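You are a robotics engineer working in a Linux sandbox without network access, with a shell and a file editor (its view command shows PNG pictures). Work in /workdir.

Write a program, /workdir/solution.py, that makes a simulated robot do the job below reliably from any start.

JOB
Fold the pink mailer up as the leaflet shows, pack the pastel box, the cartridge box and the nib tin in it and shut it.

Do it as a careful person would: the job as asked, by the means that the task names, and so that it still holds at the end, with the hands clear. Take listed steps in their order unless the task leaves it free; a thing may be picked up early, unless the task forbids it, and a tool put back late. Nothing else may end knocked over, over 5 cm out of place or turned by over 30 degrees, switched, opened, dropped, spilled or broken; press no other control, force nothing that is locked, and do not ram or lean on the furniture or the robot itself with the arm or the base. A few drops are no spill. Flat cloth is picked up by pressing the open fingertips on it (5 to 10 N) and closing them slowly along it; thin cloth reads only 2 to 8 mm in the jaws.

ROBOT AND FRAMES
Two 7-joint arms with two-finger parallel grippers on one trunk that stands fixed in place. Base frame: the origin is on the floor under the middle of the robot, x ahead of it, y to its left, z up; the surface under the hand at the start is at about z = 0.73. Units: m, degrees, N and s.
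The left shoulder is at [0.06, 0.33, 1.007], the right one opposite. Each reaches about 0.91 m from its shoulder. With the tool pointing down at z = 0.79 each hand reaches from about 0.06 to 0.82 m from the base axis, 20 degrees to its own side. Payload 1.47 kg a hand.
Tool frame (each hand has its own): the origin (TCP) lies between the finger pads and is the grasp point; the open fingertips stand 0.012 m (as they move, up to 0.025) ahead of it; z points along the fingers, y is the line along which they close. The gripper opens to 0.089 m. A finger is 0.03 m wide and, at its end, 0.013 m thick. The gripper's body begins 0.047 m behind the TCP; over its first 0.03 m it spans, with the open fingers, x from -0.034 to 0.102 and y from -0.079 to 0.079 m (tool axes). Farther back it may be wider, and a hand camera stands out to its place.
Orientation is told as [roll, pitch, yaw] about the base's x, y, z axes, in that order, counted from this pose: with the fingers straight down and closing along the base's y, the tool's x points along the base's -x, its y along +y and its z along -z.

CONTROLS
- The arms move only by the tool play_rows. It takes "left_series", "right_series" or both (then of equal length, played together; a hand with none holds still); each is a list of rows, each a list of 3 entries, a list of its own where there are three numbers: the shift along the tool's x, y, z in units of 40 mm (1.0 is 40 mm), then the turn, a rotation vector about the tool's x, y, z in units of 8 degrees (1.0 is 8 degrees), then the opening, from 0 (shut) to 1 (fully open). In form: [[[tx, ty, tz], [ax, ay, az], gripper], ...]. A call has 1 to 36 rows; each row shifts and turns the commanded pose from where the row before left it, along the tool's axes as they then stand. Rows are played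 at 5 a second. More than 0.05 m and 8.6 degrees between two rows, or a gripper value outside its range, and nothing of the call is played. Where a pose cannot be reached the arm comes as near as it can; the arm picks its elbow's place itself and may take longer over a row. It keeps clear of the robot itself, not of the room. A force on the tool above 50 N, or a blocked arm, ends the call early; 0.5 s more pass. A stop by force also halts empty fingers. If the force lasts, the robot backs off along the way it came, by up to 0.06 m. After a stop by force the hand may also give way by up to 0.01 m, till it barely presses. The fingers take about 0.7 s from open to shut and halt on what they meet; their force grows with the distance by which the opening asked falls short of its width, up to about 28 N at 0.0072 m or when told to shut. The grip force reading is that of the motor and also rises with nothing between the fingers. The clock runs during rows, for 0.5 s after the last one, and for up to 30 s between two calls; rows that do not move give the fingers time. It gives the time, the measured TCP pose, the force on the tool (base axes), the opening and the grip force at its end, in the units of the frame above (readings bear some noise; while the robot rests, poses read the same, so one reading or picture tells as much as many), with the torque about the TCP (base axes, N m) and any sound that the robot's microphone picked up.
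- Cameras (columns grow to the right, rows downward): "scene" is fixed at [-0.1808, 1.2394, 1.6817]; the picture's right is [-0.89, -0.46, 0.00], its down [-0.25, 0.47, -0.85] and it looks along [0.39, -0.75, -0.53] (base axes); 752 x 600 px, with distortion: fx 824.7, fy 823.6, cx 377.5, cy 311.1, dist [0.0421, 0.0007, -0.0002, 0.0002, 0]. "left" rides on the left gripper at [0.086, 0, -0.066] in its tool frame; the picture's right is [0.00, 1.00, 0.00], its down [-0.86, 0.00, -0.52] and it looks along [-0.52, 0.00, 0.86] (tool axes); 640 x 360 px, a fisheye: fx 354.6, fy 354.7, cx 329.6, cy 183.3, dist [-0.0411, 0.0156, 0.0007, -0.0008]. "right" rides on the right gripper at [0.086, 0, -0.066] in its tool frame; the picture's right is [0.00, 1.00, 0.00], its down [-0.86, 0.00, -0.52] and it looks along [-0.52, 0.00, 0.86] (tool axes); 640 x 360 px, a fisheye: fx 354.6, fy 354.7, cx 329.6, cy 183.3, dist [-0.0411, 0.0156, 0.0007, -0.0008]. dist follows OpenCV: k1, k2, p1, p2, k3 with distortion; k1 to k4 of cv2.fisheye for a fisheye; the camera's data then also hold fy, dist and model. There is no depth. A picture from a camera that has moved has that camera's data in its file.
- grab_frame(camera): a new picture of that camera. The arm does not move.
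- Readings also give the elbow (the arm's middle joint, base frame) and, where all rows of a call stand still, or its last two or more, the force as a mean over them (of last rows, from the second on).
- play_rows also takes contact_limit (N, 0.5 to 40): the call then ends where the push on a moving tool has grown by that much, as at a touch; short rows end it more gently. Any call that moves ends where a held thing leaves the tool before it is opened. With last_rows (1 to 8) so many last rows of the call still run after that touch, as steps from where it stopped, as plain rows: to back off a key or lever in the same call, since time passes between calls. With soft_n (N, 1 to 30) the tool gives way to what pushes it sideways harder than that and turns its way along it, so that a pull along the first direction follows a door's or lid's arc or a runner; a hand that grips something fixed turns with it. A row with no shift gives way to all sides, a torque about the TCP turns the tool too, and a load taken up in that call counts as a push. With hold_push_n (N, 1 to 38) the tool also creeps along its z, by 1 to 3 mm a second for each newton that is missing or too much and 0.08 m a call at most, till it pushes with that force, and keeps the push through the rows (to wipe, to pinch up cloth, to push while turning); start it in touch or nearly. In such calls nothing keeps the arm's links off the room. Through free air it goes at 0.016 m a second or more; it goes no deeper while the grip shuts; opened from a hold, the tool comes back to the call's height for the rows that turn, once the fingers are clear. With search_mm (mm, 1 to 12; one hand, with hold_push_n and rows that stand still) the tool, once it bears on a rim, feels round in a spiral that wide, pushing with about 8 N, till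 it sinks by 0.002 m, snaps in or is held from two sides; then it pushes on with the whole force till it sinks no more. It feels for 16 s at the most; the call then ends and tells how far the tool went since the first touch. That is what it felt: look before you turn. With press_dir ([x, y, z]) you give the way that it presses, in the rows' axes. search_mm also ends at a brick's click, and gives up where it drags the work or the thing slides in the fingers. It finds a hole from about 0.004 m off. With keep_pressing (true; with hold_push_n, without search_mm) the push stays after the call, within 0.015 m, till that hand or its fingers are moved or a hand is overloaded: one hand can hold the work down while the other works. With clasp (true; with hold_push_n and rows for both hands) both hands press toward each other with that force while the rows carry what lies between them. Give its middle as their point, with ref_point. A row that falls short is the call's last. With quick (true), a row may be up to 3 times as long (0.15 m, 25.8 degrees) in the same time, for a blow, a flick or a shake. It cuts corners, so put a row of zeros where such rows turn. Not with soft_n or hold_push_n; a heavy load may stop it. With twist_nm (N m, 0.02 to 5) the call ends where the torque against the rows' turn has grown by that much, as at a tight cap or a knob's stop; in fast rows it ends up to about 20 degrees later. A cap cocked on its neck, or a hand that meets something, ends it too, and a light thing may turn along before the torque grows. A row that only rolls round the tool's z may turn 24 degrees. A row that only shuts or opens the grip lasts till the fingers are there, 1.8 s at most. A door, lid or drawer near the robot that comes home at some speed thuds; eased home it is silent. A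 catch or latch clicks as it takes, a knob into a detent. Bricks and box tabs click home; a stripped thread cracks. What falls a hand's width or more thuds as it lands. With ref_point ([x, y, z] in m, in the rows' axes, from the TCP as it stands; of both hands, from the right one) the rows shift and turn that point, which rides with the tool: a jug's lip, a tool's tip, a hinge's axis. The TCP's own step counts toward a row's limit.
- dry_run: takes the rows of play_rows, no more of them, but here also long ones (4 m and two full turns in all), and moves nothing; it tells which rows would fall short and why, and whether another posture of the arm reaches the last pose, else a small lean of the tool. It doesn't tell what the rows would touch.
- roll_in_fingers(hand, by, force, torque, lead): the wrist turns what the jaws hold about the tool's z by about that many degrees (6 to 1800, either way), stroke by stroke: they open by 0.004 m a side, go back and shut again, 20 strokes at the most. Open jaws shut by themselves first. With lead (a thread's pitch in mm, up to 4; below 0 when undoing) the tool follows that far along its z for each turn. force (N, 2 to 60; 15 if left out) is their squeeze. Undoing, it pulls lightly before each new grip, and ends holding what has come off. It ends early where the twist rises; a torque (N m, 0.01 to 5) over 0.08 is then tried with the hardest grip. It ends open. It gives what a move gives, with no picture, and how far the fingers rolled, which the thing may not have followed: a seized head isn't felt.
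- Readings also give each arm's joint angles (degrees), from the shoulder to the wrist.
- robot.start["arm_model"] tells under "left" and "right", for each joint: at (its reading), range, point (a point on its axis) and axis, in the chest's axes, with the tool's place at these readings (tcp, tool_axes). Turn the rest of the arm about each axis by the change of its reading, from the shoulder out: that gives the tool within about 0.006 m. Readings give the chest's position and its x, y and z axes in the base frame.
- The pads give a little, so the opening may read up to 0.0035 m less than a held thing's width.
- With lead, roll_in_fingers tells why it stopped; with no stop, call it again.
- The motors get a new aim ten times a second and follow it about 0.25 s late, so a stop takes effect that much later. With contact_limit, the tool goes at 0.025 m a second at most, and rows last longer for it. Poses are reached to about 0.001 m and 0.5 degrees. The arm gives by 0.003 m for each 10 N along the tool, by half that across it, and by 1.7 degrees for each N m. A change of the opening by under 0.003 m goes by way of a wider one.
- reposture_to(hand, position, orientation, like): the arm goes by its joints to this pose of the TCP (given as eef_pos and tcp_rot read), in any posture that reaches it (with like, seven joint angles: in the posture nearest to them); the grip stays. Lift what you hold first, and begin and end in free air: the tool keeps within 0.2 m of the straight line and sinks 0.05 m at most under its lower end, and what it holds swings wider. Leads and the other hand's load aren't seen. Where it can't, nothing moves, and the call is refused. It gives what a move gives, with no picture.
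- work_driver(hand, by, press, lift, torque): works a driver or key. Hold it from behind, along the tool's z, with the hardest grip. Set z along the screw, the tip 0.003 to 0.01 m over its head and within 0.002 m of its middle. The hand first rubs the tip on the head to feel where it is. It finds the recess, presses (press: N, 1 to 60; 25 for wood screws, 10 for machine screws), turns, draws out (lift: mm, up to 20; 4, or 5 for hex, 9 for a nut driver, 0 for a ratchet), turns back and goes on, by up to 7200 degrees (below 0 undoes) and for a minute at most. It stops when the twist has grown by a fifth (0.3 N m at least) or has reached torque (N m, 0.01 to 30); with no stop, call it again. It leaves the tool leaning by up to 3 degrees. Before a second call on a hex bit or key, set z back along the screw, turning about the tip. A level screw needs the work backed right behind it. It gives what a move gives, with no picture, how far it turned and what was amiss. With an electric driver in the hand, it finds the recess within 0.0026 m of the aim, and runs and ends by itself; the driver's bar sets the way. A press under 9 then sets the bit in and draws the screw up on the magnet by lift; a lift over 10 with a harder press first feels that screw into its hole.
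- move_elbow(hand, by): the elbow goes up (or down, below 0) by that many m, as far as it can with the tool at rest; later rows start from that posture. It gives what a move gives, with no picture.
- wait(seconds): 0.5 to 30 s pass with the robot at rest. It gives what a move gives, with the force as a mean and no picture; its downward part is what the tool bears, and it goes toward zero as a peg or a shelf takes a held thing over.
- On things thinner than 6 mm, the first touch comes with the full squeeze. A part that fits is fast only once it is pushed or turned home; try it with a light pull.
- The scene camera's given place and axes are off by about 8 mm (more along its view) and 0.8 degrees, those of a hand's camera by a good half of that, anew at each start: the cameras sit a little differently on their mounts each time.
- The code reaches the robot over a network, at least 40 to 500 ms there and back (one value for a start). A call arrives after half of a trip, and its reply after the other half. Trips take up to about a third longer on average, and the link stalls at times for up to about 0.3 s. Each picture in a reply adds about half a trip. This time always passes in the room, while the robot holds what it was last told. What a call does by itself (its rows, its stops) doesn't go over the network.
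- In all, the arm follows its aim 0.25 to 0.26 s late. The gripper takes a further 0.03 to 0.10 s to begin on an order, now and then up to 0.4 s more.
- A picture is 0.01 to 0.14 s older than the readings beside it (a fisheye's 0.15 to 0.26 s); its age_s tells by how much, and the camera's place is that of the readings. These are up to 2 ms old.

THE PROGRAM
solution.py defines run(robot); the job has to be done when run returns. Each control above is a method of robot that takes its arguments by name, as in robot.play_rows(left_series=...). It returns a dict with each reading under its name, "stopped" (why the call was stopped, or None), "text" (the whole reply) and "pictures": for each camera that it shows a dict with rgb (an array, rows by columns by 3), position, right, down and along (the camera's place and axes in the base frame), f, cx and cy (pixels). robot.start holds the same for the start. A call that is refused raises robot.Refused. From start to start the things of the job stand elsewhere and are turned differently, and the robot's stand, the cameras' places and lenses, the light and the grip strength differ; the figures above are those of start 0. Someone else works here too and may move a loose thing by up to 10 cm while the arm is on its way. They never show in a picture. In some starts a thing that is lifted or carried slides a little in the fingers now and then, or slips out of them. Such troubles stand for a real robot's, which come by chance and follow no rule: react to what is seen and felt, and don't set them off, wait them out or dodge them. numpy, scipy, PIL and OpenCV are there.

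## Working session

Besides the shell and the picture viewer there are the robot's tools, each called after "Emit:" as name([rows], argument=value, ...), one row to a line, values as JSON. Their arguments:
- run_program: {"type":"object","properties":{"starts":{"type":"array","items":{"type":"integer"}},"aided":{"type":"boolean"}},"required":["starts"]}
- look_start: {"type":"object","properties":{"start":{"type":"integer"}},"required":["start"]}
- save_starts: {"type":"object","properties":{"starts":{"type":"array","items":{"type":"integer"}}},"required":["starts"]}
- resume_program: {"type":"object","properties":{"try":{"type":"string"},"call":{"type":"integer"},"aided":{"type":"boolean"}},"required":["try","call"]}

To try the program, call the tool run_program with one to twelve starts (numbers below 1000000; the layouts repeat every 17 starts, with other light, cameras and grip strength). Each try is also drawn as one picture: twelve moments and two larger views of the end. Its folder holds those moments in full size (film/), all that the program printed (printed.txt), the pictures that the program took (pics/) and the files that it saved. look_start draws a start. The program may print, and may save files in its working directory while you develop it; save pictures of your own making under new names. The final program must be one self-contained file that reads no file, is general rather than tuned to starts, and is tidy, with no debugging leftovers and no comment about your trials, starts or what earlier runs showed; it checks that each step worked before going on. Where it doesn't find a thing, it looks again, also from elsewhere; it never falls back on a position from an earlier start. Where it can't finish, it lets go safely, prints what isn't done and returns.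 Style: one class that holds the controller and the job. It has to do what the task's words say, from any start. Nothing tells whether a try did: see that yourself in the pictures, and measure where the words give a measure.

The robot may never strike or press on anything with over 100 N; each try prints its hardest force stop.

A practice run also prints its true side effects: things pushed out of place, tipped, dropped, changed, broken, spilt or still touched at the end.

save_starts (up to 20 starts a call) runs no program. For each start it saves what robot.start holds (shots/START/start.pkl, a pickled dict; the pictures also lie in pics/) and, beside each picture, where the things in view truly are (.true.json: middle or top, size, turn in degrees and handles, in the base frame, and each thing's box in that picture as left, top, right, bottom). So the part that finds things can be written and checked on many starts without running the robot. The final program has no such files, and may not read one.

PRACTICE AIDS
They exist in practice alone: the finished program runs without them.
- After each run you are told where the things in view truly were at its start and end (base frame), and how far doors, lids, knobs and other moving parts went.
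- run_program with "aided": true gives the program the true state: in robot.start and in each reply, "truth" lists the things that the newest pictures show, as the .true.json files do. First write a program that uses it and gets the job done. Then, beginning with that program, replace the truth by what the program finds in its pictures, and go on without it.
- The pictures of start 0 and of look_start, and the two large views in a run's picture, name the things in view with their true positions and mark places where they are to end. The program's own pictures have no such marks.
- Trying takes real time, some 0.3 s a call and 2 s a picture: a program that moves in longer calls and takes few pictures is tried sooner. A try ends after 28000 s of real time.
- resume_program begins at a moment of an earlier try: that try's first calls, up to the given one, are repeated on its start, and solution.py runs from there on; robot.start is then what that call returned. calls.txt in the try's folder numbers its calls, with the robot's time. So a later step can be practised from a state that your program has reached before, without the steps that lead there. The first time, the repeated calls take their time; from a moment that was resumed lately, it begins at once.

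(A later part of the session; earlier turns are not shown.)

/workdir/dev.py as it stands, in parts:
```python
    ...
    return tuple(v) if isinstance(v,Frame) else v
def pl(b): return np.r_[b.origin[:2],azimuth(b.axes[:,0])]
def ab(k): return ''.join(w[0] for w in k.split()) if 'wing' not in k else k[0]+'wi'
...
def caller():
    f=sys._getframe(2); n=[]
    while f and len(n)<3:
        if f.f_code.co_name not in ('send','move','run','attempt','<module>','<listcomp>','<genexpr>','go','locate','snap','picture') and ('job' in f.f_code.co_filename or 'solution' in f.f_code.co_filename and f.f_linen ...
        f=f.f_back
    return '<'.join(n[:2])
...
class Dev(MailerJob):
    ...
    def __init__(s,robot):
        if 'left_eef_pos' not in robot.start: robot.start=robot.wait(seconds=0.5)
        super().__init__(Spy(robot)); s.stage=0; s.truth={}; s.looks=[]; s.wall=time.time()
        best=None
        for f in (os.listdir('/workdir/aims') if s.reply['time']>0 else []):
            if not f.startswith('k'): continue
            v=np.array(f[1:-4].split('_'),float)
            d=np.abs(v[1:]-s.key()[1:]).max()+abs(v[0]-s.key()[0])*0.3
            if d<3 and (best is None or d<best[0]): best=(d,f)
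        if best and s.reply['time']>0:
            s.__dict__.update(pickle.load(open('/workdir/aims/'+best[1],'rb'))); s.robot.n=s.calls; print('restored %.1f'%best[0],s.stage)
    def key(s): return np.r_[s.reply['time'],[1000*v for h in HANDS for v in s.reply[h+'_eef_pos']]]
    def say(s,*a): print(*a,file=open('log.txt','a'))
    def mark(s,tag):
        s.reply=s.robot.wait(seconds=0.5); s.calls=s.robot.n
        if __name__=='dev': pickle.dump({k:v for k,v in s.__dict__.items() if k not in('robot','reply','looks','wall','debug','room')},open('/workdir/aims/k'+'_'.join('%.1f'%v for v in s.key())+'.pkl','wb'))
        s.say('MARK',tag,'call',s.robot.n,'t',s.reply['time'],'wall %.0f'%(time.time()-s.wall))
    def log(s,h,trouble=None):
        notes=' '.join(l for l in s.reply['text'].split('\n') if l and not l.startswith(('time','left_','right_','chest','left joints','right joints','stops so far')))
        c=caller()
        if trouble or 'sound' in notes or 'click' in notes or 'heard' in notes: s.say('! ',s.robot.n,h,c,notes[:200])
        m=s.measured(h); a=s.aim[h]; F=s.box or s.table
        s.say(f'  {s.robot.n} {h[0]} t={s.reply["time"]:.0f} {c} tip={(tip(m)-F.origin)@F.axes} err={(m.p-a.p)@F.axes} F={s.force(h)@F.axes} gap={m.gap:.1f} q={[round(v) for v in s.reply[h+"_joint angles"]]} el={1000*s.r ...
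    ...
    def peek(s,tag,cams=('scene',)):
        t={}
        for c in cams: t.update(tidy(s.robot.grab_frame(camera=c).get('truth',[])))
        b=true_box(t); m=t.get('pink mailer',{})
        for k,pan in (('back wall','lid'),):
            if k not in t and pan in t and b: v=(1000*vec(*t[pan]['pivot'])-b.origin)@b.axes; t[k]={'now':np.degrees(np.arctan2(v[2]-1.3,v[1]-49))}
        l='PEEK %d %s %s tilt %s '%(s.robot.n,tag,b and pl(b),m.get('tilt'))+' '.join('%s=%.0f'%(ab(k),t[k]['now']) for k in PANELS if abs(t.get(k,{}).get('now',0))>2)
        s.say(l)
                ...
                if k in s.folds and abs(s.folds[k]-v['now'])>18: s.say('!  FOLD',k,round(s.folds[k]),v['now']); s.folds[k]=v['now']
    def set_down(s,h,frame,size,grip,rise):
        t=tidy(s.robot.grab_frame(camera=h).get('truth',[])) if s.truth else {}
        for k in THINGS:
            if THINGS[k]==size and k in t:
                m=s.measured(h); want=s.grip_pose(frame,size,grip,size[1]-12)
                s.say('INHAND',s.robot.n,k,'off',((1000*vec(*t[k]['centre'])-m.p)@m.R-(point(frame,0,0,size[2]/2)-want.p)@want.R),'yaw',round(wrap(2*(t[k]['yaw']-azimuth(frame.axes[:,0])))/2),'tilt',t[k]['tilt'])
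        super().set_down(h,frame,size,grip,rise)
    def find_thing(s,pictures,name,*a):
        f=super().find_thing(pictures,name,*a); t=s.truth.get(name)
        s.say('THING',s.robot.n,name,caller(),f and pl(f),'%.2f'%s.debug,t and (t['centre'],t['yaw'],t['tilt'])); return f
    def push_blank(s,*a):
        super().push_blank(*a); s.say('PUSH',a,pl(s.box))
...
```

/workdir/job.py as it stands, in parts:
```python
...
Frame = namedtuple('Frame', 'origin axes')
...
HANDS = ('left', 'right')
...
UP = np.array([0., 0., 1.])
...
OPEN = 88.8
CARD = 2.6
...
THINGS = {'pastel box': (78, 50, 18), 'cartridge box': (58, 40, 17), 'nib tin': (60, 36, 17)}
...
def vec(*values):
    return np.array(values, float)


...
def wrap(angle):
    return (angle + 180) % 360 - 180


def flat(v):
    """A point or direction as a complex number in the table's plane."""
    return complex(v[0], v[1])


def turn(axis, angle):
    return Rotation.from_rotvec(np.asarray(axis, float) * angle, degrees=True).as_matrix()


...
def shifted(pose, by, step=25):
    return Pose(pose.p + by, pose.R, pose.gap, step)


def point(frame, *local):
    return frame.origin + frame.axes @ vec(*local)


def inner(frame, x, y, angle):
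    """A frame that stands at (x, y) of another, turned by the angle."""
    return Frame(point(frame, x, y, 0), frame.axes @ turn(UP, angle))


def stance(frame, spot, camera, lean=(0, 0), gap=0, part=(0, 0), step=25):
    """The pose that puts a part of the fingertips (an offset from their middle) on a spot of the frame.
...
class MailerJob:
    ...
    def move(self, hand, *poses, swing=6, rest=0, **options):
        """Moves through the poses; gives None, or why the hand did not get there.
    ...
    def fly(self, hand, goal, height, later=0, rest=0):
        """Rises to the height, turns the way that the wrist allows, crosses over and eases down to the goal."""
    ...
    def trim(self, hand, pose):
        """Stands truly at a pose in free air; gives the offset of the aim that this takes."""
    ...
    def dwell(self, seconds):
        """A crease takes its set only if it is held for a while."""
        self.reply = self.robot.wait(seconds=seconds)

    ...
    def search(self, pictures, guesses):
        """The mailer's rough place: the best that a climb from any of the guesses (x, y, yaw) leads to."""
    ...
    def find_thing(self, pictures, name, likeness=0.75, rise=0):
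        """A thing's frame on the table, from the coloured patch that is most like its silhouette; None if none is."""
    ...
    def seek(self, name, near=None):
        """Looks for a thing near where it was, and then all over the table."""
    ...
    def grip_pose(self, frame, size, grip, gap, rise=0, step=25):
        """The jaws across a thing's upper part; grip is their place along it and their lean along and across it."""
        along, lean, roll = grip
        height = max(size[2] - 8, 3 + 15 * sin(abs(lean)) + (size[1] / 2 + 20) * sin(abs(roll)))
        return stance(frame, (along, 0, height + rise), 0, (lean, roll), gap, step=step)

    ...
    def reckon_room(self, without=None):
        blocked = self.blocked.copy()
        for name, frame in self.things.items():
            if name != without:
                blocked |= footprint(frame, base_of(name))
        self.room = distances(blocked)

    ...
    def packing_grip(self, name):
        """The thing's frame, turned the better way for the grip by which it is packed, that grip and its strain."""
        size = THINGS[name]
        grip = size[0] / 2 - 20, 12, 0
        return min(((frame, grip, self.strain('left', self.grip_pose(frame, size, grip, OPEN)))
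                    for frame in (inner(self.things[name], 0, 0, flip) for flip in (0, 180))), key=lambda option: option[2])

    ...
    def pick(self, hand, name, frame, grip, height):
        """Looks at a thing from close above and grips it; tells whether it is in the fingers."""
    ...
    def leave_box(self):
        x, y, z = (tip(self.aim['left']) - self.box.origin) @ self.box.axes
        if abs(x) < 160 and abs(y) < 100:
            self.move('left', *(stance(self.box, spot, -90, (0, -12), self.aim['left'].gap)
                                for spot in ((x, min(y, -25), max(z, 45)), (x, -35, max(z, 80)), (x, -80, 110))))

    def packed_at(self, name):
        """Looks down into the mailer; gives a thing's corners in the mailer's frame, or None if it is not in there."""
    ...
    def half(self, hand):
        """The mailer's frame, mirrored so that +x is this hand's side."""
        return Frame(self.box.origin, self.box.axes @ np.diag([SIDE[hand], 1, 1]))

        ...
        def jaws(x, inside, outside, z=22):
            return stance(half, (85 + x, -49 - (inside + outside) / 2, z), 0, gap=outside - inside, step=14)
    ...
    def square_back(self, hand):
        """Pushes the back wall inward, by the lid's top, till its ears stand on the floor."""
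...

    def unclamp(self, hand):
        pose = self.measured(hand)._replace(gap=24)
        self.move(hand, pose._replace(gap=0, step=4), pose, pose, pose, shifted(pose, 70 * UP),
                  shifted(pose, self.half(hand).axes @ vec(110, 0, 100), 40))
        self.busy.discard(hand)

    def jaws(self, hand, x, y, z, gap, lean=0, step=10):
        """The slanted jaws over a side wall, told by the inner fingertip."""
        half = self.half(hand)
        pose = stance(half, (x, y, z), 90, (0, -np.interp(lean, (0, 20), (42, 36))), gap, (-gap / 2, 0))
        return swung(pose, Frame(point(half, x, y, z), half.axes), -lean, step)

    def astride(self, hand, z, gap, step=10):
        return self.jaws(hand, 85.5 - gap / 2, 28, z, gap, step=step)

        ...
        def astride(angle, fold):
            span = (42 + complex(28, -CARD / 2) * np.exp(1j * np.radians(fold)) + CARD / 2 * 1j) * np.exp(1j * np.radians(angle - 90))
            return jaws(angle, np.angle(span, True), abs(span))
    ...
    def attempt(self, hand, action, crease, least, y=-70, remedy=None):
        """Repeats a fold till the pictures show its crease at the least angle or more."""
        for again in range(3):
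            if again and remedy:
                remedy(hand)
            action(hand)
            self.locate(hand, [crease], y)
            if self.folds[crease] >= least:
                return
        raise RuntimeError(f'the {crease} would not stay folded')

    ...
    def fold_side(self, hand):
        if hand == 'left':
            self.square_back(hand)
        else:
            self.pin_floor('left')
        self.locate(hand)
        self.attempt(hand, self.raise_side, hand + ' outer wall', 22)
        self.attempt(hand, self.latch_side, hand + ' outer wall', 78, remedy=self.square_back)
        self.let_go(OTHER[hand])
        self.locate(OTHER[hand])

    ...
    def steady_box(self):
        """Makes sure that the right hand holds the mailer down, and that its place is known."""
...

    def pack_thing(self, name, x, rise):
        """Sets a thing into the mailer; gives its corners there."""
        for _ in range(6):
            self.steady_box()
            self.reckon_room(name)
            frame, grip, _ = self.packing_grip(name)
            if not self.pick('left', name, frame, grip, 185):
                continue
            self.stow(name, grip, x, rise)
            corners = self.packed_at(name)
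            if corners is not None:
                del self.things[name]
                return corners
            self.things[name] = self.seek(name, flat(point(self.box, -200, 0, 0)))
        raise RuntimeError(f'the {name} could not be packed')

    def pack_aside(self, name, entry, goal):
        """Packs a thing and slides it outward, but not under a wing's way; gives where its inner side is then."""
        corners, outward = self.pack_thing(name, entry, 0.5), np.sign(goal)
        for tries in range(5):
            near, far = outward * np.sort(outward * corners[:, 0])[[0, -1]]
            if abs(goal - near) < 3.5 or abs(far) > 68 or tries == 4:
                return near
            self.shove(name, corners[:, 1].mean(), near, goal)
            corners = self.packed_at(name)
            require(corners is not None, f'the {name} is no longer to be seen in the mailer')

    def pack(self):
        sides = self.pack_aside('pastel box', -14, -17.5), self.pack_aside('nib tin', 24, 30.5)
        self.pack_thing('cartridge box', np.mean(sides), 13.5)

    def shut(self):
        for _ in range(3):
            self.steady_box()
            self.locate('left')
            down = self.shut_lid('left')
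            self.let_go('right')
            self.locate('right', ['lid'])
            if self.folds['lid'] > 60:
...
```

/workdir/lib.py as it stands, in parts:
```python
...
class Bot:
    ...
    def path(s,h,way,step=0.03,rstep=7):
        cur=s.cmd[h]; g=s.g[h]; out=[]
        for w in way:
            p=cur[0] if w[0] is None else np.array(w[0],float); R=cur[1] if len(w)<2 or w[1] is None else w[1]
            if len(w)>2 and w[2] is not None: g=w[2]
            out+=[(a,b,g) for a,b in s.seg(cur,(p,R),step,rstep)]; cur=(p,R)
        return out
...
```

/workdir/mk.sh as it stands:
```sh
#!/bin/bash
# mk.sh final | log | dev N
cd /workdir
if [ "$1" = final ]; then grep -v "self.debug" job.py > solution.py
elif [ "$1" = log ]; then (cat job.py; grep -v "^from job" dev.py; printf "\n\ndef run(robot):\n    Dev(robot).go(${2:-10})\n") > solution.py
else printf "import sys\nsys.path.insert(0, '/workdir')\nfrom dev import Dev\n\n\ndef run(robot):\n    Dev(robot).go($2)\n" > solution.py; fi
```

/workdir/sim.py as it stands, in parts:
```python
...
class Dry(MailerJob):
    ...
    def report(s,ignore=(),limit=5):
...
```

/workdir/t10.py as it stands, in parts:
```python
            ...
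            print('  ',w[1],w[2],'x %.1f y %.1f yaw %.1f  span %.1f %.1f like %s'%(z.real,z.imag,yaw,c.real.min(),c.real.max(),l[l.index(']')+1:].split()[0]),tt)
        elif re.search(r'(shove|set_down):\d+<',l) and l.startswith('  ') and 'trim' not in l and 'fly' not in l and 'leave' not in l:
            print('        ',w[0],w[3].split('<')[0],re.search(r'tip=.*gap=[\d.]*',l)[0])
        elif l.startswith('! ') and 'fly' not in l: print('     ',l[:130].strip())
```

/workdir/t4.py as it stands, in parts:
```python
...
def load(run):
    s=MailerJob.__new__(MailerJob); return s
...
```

```bash
cd /workdir; cat > t11.py <<'E'
import sys,re,glob
for run in sorted(sum([glob.glob('runs/'+a+'*') for a in sys.argv[1:]],[])):
    L=open(run+'/log.txt').read().split('\n'); cur=None
    for l in L:
        if l.startswith('  ') and 'roll_side' in l and 'fly' not in l: cur=[run[5:],l.split()[1]]; h=l.split()[1]; n=0
        if cur is None: continue
        if l.startswith('! '): cur.append('CLICK' if 'click' in l else 'stop' if 'left the tool' in l else '!')
        elif l.startswith('  ') and re.search(r't=\d+ latch_side',l) and l.split()[1]==h:
            t=list(map(float,re.search(r'tip=\[(.*?)\]',l)[1].split())); e=list(map(float,re.search(r'err=\[(.*?)\]',l)[1].split())); F=list(map(float,re.search(r' F=\[(.*?)\]',l)[1].split())); g=float(re.search(r'gap=([\d.]*)',l)[1])
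            n+=1
            if n==1: cur.append('sq x%.1f y%.0f z%.0f g%.1f Fx%.0f q3=%s;'%(abs(t[0]),t[1],t[2],g,F[0],re.search(r'q=\[(.*?)\]',l)[1].split(',')[2].strip()))
            elif n>2 and t[2]<60: cur.append('%.1f/%.0f'%(t[2],F[2]))
        elif l.startswith('SEE'): print(*cur); cur=None
E
python t11.py 128_start4 129_start4[145] 131 132
```

```text
128_start40 l sq x83.9 y28 z29 g10.3 Fx2 q3=-50; 23.3/19 21.8/22 CLICK 20.8/29
128_start40 r sq x85.0 y27 z28 g9.3 Fx-0 q3=-54; 21.5/23 CLICK 20.7/25
128_start42 l ! sq x89.1 y27 z55 g29.3 Fx-3 q3=-51; 23.5/22 17.4/17 17.4/21 17.7/25 17.6/29 17.5/32
128_start42 l ! sq x84.3 y27 z66 g29.0 Fx-4 q3=-43; ! ! ! ! 59.8/-1 ! 48.5/5 ! 38.2/1 16.1/22
128_start42 l ! sq x66.4 y19 z58 g34.6 Fx0 q3=-58; 37.5/37 34.2/34 27.4/27 23.7/26 21.5/25 20.6/26 stop
128_start43 l sq x84.7 y27 z28 g9.3 Fx3 q3=18; 22.1/14 21.0/19 CLICK 20.6/23
128_start43 r sq x85.0 y28 z29 g9.0 Fx-1 q3=-61; 20.9/19 CLICK 20.0/23
129_start41 l sq x84.8 y28 z30 g9.0 Fx0 q3=-50; 22.0/15 CLICK 20.5/20
129_start41 r sq x84.1 y28 z30 g11.6 Fx2 q3=-54; 22.4/18 20.7/22 CLICK 19.4/25
129_start44 l sq x82.9 y26 z31 g11.8 Fx-0 q3=-57; 23.3/18 21.5/21 20.4/25 CLICK 20.1/30
129_start44 r sq x85.7 y26 z25 g9.0 Fx1 q3=-61; CLICK 19.4/27
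129_start45 l sq x84.3 y28 z29 g9.7 Fx0 q3=29; stop 25.4/1 23.7/17 22.5/23 CLICK 21.1/25
129_start45 r sq x84.8 y26 z28 g9.3 Fx-2 q3=-66; CLICK 20.5/20
131_start60 l sq x84.6 y27 z29 g9.2 Fx-1 q3=-2; 23.0/15 21.3/18 20.8/23 20.4/27 CLICK 20.0/29
131_start60 r sq x84.3 y27 z27 g9.1 Fx-0 q3=-62; CLICK 19.9/23
131_start61 l sq x84.4 y28 z28 g9.2 Fx1 q3=-58; 21.3/17 20.7/20 CLICK 20.2/26
131_start61 r sq x85.5 y28 z28 g9.5 Fx-1 q3=-60; stop 23.9/0 21.8/21 21.1/29 20.8/35 20.4/43
131_start61 r sq x86.2 y29 z29 g9.3 Fx-0 q3=-60; CLICK 20.6/2 20.6/20
131_start62 l sq x84.4 y27 z29 g9.3 Fx1 q3=-56; 20.5/16 CLICK 19.4/21
131_start62 r sq x85.5 y27 z29 g9.4 Fx1 q3=-61; 20.9/18 CLICK 19.9/23
132_start68 l sq x83.9 y28 z29 g12.0 Fx3 q3=-49; 21.2/17 CLICK 20.0/21
132_start68 r sq x84.1 y28 z29 g12.4 Fx-0 q3=-54; 21.3/19 20.9/25 20.2/30 19.9/37 19.7/38 19.9/42
132_start68 r sq x85.2 y28 z29 g9.2 Fx0 q3=-54; stop 23.9/0 CLICK 20.8/18
132_start69 l sq x82.3 y24 z31 g11.9 Fx0 q3=33; 23.4/17 22.3/19 20.8/24 20.3/27 CLICK 19.9/29
132_start69 r sq x84.9 y28 z28 g9.7 Fx0 q3=-68; CLICK 20.5/22
132_start70 l sq x84.4 y27 z29 g10.1 Fx2 q3=-51; 21.9/19 21.3/23 20.7/30 19.7/32 CLICK 19.2/33
132_start70 r sq x84.2 y27 z29 g12.0 Fx-2 q3=-55; 21.3/20 20.8/26 20.4/30 20.0/37 19.8/38 19.8/44
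132_start70 r sq x85.0 y29 z30 g9.2 Fx0 q3=-55; stop 23.9/1 21.6/21 21.2/26 21.1/31 stop 20.5/2 CLICK 19.5/35
132_start72 l sq x83.7 y29 z29 g10.7 Fx1 q3=131; 21.8/18 21.0/24 20.4/26 CLICK 19.5/30
132_start72 r sq x84.8 y28 z29 g10.7 Fx-1 q3=-57; stop 30.1/0 21.6/19 20.4/21 CLICK 19.7/29
132_start75 l sq x85.0 y25 z24 g9.0 Fx0 q3=-52; stop 23.1/0 21.5/17 CLICK 20.4/2 20.1/24
132_start75 r sq x84.8 y27 z29 g10.8 Fx1 q3=-55; 21.4/22 21.1/26 20.7/33 20.3/39 20.1/42
132_start75 r sq x86.3 y28 z30 g9.1 Fx3 q3=-54; 23.5/22 CLICK 22.0/26
132_start78 l sq x84.3 y25 z27 g9.1 Fx1 q3=-61; stop 21.7/2 22.0/18 21.9/24 21.6/28 21.6/36 21.4/37 21.1/40
132_start78 l sq x84.8 y28 z29 g9.1 Fx-1 q3=-59; 24.8/20 24.4/25 24.1/30 23.5/35 23.1/39 22.7/41
132_start78 l sq x84.3 y28 z30 g9.0 Fx2 q3=-57; 24.4/19 24.1/23 23.8/28 23.3/34 22.8/36 22.4/40
132_start80 l sq x81.8 y26 z30 g15.3 Fx3 q3=45; 22.8/16 21.9/22 stop 22.1/2 20.6/24 CLICK 20.7/3 20.0/30
132_start80 r sq x84.4 y28 z28 g12.3 Fx-1 q3=-61; 20.8/25 20.7/31 20.3/37 19.7/42
132_start80 r sq x85.1 y29 z29 g9.1 Fx1 q3=-61; stop 26.0/-1 CLICK 20.7/18
132_start83 l sq x84.4 y27 z27 g9.4 Fx3 q3=-50; stop 24.8/1 21.8/14 20.9/18 CLICK 20.2/24
132_start83 r sq x85.4 y26 z28 g10.1 Fx1 q3=-54; 21.2/18 CLICK 19.7/24
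```

```bash
cd /workdir; python - <<'E'
s=open('dev.py').read()
s=s.replace('''def pl(b)''','''def pack_state(v):
    if isinstance(v,dict): return {k:pack_state(x) for k,x in v.items()}
    return ['@',type(v).__name__,*v] if isinstance(v,(Frame,Pose)) else v
def unpack_state(v):
    if isinstance(v,dict): return {k:unpack_state(x) for k,x in v.items()}
    return {'Frame':Frame,'Pose':Pose}[v[1]](*v[2:]) if isinstance(v,list) and v and isinstance(v[0],str) and v[0]=='@' else v
def pl(b)''',1)
s=s.replace("s.__dict__.update(pickle.load(open('/workdir/aims/'+best[1],'rb')))","s.__dict__.update(unpack_state(pickle.load(open('/workdir/aims/'+best[1],'rb'))))")
s=s.replace("""        if __name__=='dev': pickle.dump({k:v for k,v in s.__dict__.items() if k not in('robot','reply','looks','wall','debug','room')},open(""","""        pickle.dump(pack_state({k:v for k,v in s.__dict__.items() if k not in('robot','reply','looks','wall','debug','room')}),open(""")
open('dev.py','w').write(s)
E
du -sh aims; sed -n 192,198p runs/132_start78/calls.txt | cut -c1-150
cat > solution.py <<'E'
import sys,pickle
sys.path.insert(0,'/workdir')
from dev import *
def run(robot):
    s=Dev(robot)
    l=[l for l in pickle.load(open('/workdir/runs/132_start78/looks.pkl','rb')) if l['n']==193][0]
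    s.mount,s.wood,s.folds=l['mount'],l['wood'],l['folds']; s.box=inner(s.table,466.7,-119.5,-85.6); s.busy={'right'}
    s.aim['right']=shifted(s.aim['right'],s.box.axes@vec(-.9,-5.2,-11.9))._replace(gap=4); s.aim['left']=s.aim['left']._replace(gap=OPEN)
    s.mark('x'); h='left'; C=('scene','left','right')
    s.peek('before',C)
    s.fly(h, s.jaws(h, 180, 4, 76, 54, 32), 110); s.peek('fly',C)
    for stop in ((140, 4, 76, 54, 32), (112, 4, 84, 54, 32), (68, 4, 86, 54, 32), (53, 4, 72, 50, 22), (50, 6, 56, 45, 10),(51, 12, 46, 40)):
        s.move(h,s.jaws(h,*stop)); s.peek(str(stop),C[:2])
    for gap in (29, 24, 20, 16): s.move(h,s.jaws(h, 91 - gap, 28, 29, gap)); s.peek(str(gap),C[:2])
    s.move(h, s.astride(h, 29, 11), s.astride(h, 29, 2), rest=3); s.peek('sq',C)
    s.move(h, *[s.astride(h, 29, 8.5)] * 3)
    for z in (13, 10, 7): s.move(h, s.jaws(h, 80, 28, z, 8.5, step=2.5), rest=1); s.peek(str(z),C[:2])
    print(''.join(l for l in open('log.txt') if l.startswith(('PEEK','! '))))
E
```

```text
41M	aims
192 486.5 s play_rows
193 486.6 s grab_frame
194 490.7 s play_rows
195 495.6 s play_rows
196 499.1 s play_rows
197 500.3 s play_rows
198 503.0 s play_rows
```

Emit:
resume_program(try="132_start78", call=193, aided=true)

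```text
start 78: the program ran to its end; ended at 519 s after 52 calls; force stops 1, the hardest at 50 N; side effects: post box is still touched; post box front is still touched; post box left front ear is still touched; post box left back ear is still touched; picture: runs/133_start78/film.png
truly, at the start (base frame, m): pink mailer middle [0.561, -0.242, 0.731], turned -81.0 degrees; pastel box middle [0.435, -0.066, 0.739], turned 110.0 degrees; pink mailer inside top [0.565, -0.242, 0.733], turned -81.0 degrees; cartridge box middle [0.487, 0.033, 0.738], turned 105.0 degrees; nib tin middle [0.597, 0.026, 0.738], turned 0.0 degrees; pink mailer right front ear middle [0.504, -0.359, 0.731], turned to -0.0 degrees (shut 90.0, open 0.0); pink mailer right outer wall middle [0.58, -0.357, 0.731], turned to -0.0 degrees (shut 90.0, open 0.0); pink mailer right wall top middle [0.585, -0.387, 0.731], turned to -0.0 degrees (shut 90.0, open 0.0); pink mailer right inner wall middle [0.589, -0.417, 0.731], turned to -0.0 degrees (shut 90.0, open 0.0); pink mailer front wall middle [0.486, -0.255, 0.731], turned to 0.0 degrees (shut 90.0, open 0.0); yellow art marker cap middle [0.479, 0.135, 0.74], turned 102.0 degrees; album spacer middle [0.476, -0.595, 0.747], turned -90.0 degrees; album spacer middle [0.432, -0.595, 0.747], turned -90.0 degrees; blue art marker cap middle [0.457, 0.186, 0.74], turned 102.0 degrees; album spacer middle [0.52, -0.595, 0.747], turned -90.0 degrees; pink mailer right back ear middle [0.652, -0.335, 0.731], turned to 0.0 degrees (shut 90.0, open 0.0)
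truly, at the end (base frame, m): pink mailer middle [0.469, -0.123, 0.731], turned -84.0 degrees; pastel box middle [0.678, 0.296, 0.739], turned 90.0 degrees; pink mailer inside top [0.473, -0.123, 0.733], turned -84.0 degrees; cartridge box middle [0.682, 0.209, 0.738], turned -91.0 degrees; nib tin middle [0.666, 0.119, 0.738], turned -90.0 degrees; pink mailer left back ear middle [0.489, -0.034, 0.759], turned to 84.7 degrees (shut 90.0, open 0.0); pink mailer left front ear middle [0.428, -0.043, 0.76], turned to 92.2 degrees (shut 90.0, open 0.0); pink mailer left outer wall middle [0.457, -0.008, 0.732], turned to 0.0 degrees (shut 90.0, open 0.0); pink mailer right front ear middle [0.446, -0.211, 0.76], turned to 91.0 degrees (shut 90.0, open 0.0); pink mailer front wall middle [0.416, -0.129, 0.758], turned to 81.1 degrees (shut 90.0, open 0.0); pink mailer right back ear middle [0.508, -0.206, 0.759], turned to 85.6 degrees (shut 90.0, open 0.0); pink mailer back wall middle [0.52, -0.118, 0.759], turned to 86.6 degrees (shut 90.0, open 0.0); pink mailer left wall top middle [0.453, 0.023, 0.732], turned to 1.1 degrees (shut 90.0, open 0.0); pink mailer left lid wing middle [0.513, -0.021, 0.834], turned to 0.2 degrees (shut 90.0, open 0.0); pink mailer right outer wall middle [0.482, -0.239, 0.732], turned to 0.0 degrees (shut 90.0, open 0.0); pink mailer left inner wall middle [0.45, 0.05, 0.742], turned to 21.1 degrees (shut 90.0, open 0.0)
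truly, parts that move: pink mailer right front ear turns from 90 (shut) to 0 (open) degrees: -0 at the start, -27.9 to 172 on the way, 91 at the end; pink mailer right outer wall turns from 90 (shut) to 0 (open) degrees: -0 at the start, -0 to 2.8 on the way, 0 at the end; pink mailer right wall top turns from 90 (shut) to 0 (open) degrees: -0 at the start, -0 to 0.2 on the way, 0.1 at the end; pink mailer right inner wall turns from 90 (shut) to 0 (open) degrees: -0 at the start, -0 to -0 on the way, -0 at the end; pink mailer front wall turns from 90 (shut) to 0 (open) degrees: 0 at the start, -0.1 to 146.6 on the way, 81.1 at the end; pink mailer right back ear turns from 90 (shut) to 0 (open) degrees: 0 at the start, -38 to 147.2 on the way, 85.6 at the end; pink mailer left front ear turns from 90 (shut) to 0 (open) degrees: -0 at the start, -27.9 to 171.8 on the way, 92.2 at the end; pink mailer left outer wall turns from 90 (shut) to 0 (open) degrees: -0 at the start, -10.5 to 0.6 on the way, 0 at the end
PEEK 4 before [ 469.6 -128.   -86.6] tilt 0 fw=80 bw=88 rfe=91 rbe=86 lfe=91 lbe=83
PEEK 8 fly [ 469.3 -128.   -86.8] tilt 0 fw=80 bw=88 rfe=91 rbe=86 lfe=91 liw=21
PEEK 11 (140, 4, 76, 54, 32) [ 469.2 -128.   -86.8] tilt 0 fw=80 bw=88 rfe=91 rbe=86 lfe=91 liw=21
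PEEK 14 (112, 4, 84, 54, 32) [ 469.2 -128.   -86.8] tilt 0 fw=80 bw=88 rfe=91 rbe=86 lfe=91 lbe=83 liw=21
PEEK 17 (68, 4, 86, 54, 32) [ 469.2 -128.   -86.8] tilt 0 fw=80 bw=88 rfe=91 rbe=86 lfe=91 lbe=83 liw=21
PEEK 20 (53, 4, 72, 50, 22) [ 469.2 -128.   -86.8] tilt 0 fw=80 bw=88 rfe=91 rbe=86 lfe=91 lbe=83 liw=21
PEEK 23 (50, 6, 56, 45, 10) [ 469.2 -128.   -86.8] tilt 0 fw=80 bw=88 rfe=91 rbe=86 lfe=91 lbe=83 liw=21
PEEK 26 (51, 12, 46, 40) [ 469.2 -128.   -86.8] tilt 0 fw=80 bw=88 rfe=91 rbe=86 lfe=91 lbe=83
PEEK 29 29 [ 469.2 -128.   -86.8] tilt 0 fw=80 bw=88 rfe=91 rbe=86 lfe=91 lbe=83 liw=21
PEEK 32 24 [ 469.2 -128.   -86.8] tilt 0 fw=80 bw=88 rfe=91 rbe=86 lfe=91 lbe=83 liw=21
PEEK 35 20 [ 469.2 -128.   -86.8] tilt 0 fw=80 bw=88 rfe=91 rbe=86 lfe=91 lbe=83 liw=21
PEEK 38 16 [ 469.2 -128.   -86.8] tilt 0 fw=80 bw=88 rfe=91 rbe=86 lfe=91 lbe=83 liw=21
PEEK 42 sq [ 470.9 -123.2  -84.8] tilt 0 fw=80 bw=87 rfe=91 rbe=86 lfe=91 lbe=89 liw=21
PEEK 46 13 [ 469.2 -123.2  -83.8] tilt 0 fw=80 bw=87 rfe=91 rbe=86 lfe=92 lbe=84 liw=21
PEEK 49 10 [ 469.2 -123.4  -83.8] tilt 0 fw=80 bw=87 rfe=91 rbe=86 lfe=92 lbe=84 liw=21
PEEK 52 7 [ 469.2 -123.4  -83.8] tilt 0 fw=81 bw=87 rfe=91 rbe=86 lfe=92 lbe=85 liw=21
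```

```bash
cd /workdir; cat > ed.py <<'E'
import re
class Ed:
    def __init__(s,f='/workdir/job.py'): s.f=f; s.t=open(f).read()
    def rep(s,a,b):
        assert s.t.count(a)==1,(s.t.count(a),a); s.t=s.t.replace(a,b)
    def method(s,name,new):
        m=re.search(r'^    def %s\(.*?(?=^    def |^    # |^\n\ndef |\Z)'%name,s.t,re.S|re.M); assert m,name
        s.t=s.t[:m.start()]+(new.strip('\n')+'\n\n' if new.strip() else '')+s.t[m.end():]
    def save(s): open(s.f,'w').write(s.t)
E
python - <<'E'
from ed import *
e=Ed()
e.method('shove','')
e.method('pack_aside','')
e.method('set_down','''
    def set_down(self, hand, frame, size, grip, rise, slide=0):
        """Lowers the held thing to this height, slides it sideways and opens the fingers.

        Where it meets a neighbour on the way down, it feels for room to either side.
        """
        def held(aside, rise, step=4):
            return shifted(self.grip_pose(inner(frame, 0, aside, 0), size, grip, size[1] - 12, rise), offset, step)
        offset = self.trim(hand, self.grip_pose(frame, size, grip, size[1] - 12, 22))
        for aside in (0, -2.5, 2.5, -5):
            if aside:
                self.move(hand, shifted(self.aim[hand], 4 * UP, 4), held(aside, 22), rest=1)
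            if not self.move(hand, held(aside, rise), contact_limit=6) or rise < 10:
                if slide:
                    self.move(hand, held(slide, rise, 3), held(slide, rise), held(slide - 1, rise))
                break
        self.load.pop(hand, None)
        loose = self.aim[hand]._replace(gap=size[1] + 6)
        self.move(hand, loose, loose, loose, shifted(loose, 16 * UP, 8))
''')
e.method('stow','''
    def stow(self, name, grip, x, rise, slide):
        """Carries the held thing in under the tuck, and sets it down at x."""
        size = THINGS[name]

        def place(x, front):
            return Frame(point(self.box, x, front + size[0] / 2, CARD), self.box.axes @ turn(UP, -90))

        def held(x, front, rise):
            return self.grip_pose(place(x, front), size, grip, size[1] - 12, rise, 20)
        lane = -44 - size[0] / 2
        if not (self.fly('left', held(-235, lane + 14, 75), 90) or
                self.move('left', held(-140, lane, 75), held(x, lane, 75), held(x, -47, 70), held(x, -46, 32), held(x, -35, 22))):
            self.set_down('left', place(x, -35), size, grip, rise, slide)
        self.leave_box()
''')
e.method('pack_thing','''
    def pack_thing(self, name, x, rise, slide=0):
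        """Sets a thing into the mailer; gives the x of its left side there."""
        for _ in range(6):
            self.steady_box()
            self.reckon_room(name)
            frame, grip, _ = self.packing_grip(name)
            if not self.pick('left', name, frame, grip, 185):
                continue
            self.stow(name, grip, x, rise, slide)
            corners = self.packed_at(name)
            if corners is not None:
                del self.things[name]
                return corners[:, 0].min()
            self.things[name] = self.seek(name, flat(point(self.box, -200, 0, 0)))
        raise RuntimeError(f'the {name} could not be packed')
''')
e.method('pack','''
    def pack(self):
        """Lays the things side by side, clear of the wings' way.

        The fingers have no room between them, so they stay above the neighbour: the pastel box pushes the cartridge box
        to the right with its lower edge.
        """
        x = min(self.pack_thing('cartridge box', 20, 0.5), 4) - 30
        side = self.pack_thing('pastel box', x, 11, 3 - x)
        self.pack_thing('nib tin', max(side - 23, -46), 13.5, 2.5)
''')
e.rep('''    def unclamp(self, hand):''','''    def square_ends(self, hand):
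        """Pushes both the back and the front wall inward, since a raised ear keeps a side wall from latching."""
        def before(y, z):
            return stance(self.half(hand), (35, y, z), 0, part=(0, 12), step=8)
        self.square_back(hand)
        self.fly(hand, before(-86, 70), 150)
        self.move(hand, before(-86, 40), before(-46, 40))
        self.dwell(12)
        self.move(hand, before(-70, 42), before(-70, 150)._replace(step=30))
        self.folds['front wall'] = 84

    def unclamp(self, hand):''')
e.rep("remedy=self.square_back)","remedy=self.square_ends)")
e.rep('''        for again in range(3):
            if again and remedy:''','''        for again in range(4):
            if again and remedy:''')
e.save()
d=Ed('dev.py')
d.rep("def set_down(s,h,frame,size,grip,rise):","def set_down(s,h,frame,size,grip,*a):")
d.rep("super().set_down(h,frame,size,grip,rise)","super().set_down(h,frame,size,grip,*a)")
d.rep("""        f=super().find_thing(pictures,name,*a); t=s.truth.get(name)
""","""        f=super().find_thing(pictures,name,*a); t=s.truth.get(name)
        if 'packed_at' in caller() and s.truth: s.say('ALL',*['%s %s yaw %.0f tilt %s;'%(k[:3],(1000*vec(*s.truth[k]['centre'])-s.box.origin)@s.box.axes,wrap(2*(s.truth[k]['yaw']-pl(s.box)[2]-90))/2,s.truth[k]['tilt']) for k in THINGS if k in s.truth and np.linalg.norm(1000*vec(*s.truth[k]['centre'])-s.box.origin)<100])
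""")
d.save()
E
sed -i "s/        elif l.startswith('! ') and 'fly'/        elif l.startswith('ALL'): print('  ',l.strip())\n&/" t10.py
cat > t8.py <<'E'
from sim import *
F={'front wall':75,'back wall':87,'lid':0,'left outer wall':52,'left wall top':34,'left inner wall':71}
for h in HANDS: F.update({h+' front ear':90,h+' back ear':90})
s=Dry(F); s.square_ends('left'); s.report(limit=8)
for bw in (83,91):
  F={'front wall':88,'back wall':bw,'lid':0,'tuck':57}
  for h in HANDS: F.update({h+' outer wall':90,h+' wall top':80,h+' inner wall':100,h+' wing':93,h+' front ear':90,h+' back ear':90})
  s=Dry(F); s.load={}; print('bw',bw)
  for name,x,rise,slide in (('cartridge box',20,.5,0),('pastel box',-30,11,33),('nib tin',-46,13.5,2.5)):
    print(name); s.stow(name,(THINGS[name][0]/2-20,12,0),x,rise,slide); s.report(limit=3)
E
python t8.py; ls -d runs/12[89]* | head -20; grep -h "MARK after fold_lid" runs/12[89]*/log.txt
```

```text
runs/128_start35
runs/128_start36
runs/128_start38
runs/128_start40
runs/128_start42
runs/128_start43
runs/129_start41
runs/129_start44
runs/129_start45
runs/129_start46
runs/129_start47
runs/129_start48
runs/129_start49
runs/129_start59
MARK after fold_lid_flaps [] call 327 t 849.8 wall 796
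MARK after fold_lid_flaps [] call 304 t 806.4 wall 753
MARK after fold_lid_flaps [] call 301 t 723.8 wall 656
MARK after fold_lid_flaps [] call 331 t 797.1 wall 763
MARK after fold_lid_flaps [] call 284 t 695.8 wall 651
MARK after fold_lid_flaps [] call 302 t 764.8 wall 709
MARK after fold_lid_flaps [] call 279 t 682.1 wall 638
MARK after fold_lid_flaps [] call 293 t 703.8 wall 674
MARK after fold_lid_flaps [] call 289 t 695.7 wall 681
MARK after fold_lid_flaps [] call 302 t 750.9 wall 720
MARK after fold_lid_flaps [] call 286 t 778.2 wall 733
MARK after fold_lid_flaps [] call 289 t 707.9 wall 674
MARK after fold_lid_flaps [] call 287 t 739.2 wall 718Traceback (most recent call last):
  File "/workdir/t8.py", line 4, in <module>
    s=Dry(F); s.square_ends('left'); s.report(limit=8)
              ~~~~~~~~~~~~~^^^^^^^^
  File "/workdir/job.py", line 1108, in square_ends
    self.square_back(hand)
    ~~~~~~~~~~~~~~~~^^^^^^
  File "/workdir/job.py", line 1098, in square_back
    self.fly(hand, behind(112, 215), 215)
    ~~~~~~~~^^^^^^^^^^^^^^^^^^^^^^^^^^^^^
  File "/workdir/job.py", line 402, in fly
    return self.move(hand, a, a, *across, *down, swing=22.5, rest=rest, quick=True)
           ~~~~~~~~~^^^^^^^^^^^^^^^^^^^^^^^^^^^^^^^^^^^^^^^^^^^^^^^^^^^^^^^^^^^^^^^
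  File "/workdir/job.py", line 352, in move
    if hand in self.load and abs(self.measured(hand).gap - self.load[hand]) > 6:
               ^^^^^^^^^
AttributeError: 'Dry' object has no attribute 'load'
```

```bash
cd /workdir; sed -i "s/s.busy=set(); s.clicks=0; s.lid_lean=[^;]*$/s.busy=set(); s.clicks=0; s.load={}/" sim.py; python t8.py
```

```text
   left reach 433..650 twist 104..135
bw 83
cartridge box
   left reach 341..509 twist -163..104
pastel box
   left reach 332..506 twist -177..160
nib tin
   set_down:755 knuckle left wall top 2 [-46.  -15.   25.1]
   set_down:755 knuckle left inner wall 2 [-46.  -15.   25.1]
   left reach 341..493 twist -179..159
bw 91
cartridge box
   stow:797 block tuck -6 [ 20.  -15.   33.6]
   trim:425 block tuck -6 [ 20.  -15.   33.6]
   set_down:755 block tuck -4 [ 20. -15.  30.]
   set_down:761 block tuck -2 [ 20.  -15.3  29.7]
   leave_box:804 block tuck -0 [ 20. -25.  45.]
   left reach 341..509 twist -163..104
pastel box
   stow:796 cam tuck 0 [-145.   -59.9   96.7]
   stow:797 block tuck -7 [-30.  -15.   34.6]
   stow:797 palm left wing 3 [-30.  -15.   34.6]
   trim:425 palm left wing 3 [-30.  -15.   34.6]
   trim:425 block tuck -7 [-30.  -15.   34.6]
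   set_down:755 palm left wing 3 [-30.  -15.   23.6]
   set_down:755 block tuck -4 [-30.  -15.   30.9]
   set_down:757 palm left wing 3 [-27.  -15.   23.6]
   set_down:757 block tuck 1 [-27.  -15.   23.6]
   set_down:761 block tuck -9 [  2.  -15.5  42. ]
   leave_box:804 block tuck -0 [  2. -25.  45.]
   left reach 332..506 twist -177..160
nib tin
   stow:796 cam tuck 2 [-151.4  -54.1   95.9]
   stow:797 block tuck -7 [-46.  -15.   33.6]
   stow:797 palm left wing 3 [-46.  -15.   33.6]
   trim:425 palm left wing 3 [-46.  -15.   33.6]
   trim:425 block tuck -7 [-46.  -15.   33.6]
   set_down:755 palm left wing 3 [-46.  -15.   30.8]
   set_down:755 block tuck -5 [-46.  -15.   30.8]
   set_down:755 knuckle left wall top 2 [-46.  -15.   25.1]
   set_down:755 knuckle left inner wall 2 [-46.  -15.   25.1]
   set_down:757 palm left wing 3 [-43.5 -15.   25.1]
   set_down:757 block tuck -2 [-43.5 -15.   25.1]
   set_down:761 palm left wing 3 [-44.5 -15.3  34.3]
   set_down:761 block tuck -9 [-44.5 -15.3  42.3]
   leave_box:804 block tuck -0 [-44.5 -25.   45. ]
   left reach 341..493 twist -179..159
```

```bash
cd /workdir; python - <<'E'
from ed import *
e=Ed(); e.rep("self.move(hand, loose, loose, loose, shifted(loose, 16 * UP, 8))","self.move(hand, loose, loose, loose, shifted(loose, -14 * loose.R[:, 2], 8))"); e.save()
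E
./mk.sh log; python -c "import solution"
```

```text
(no output)
```

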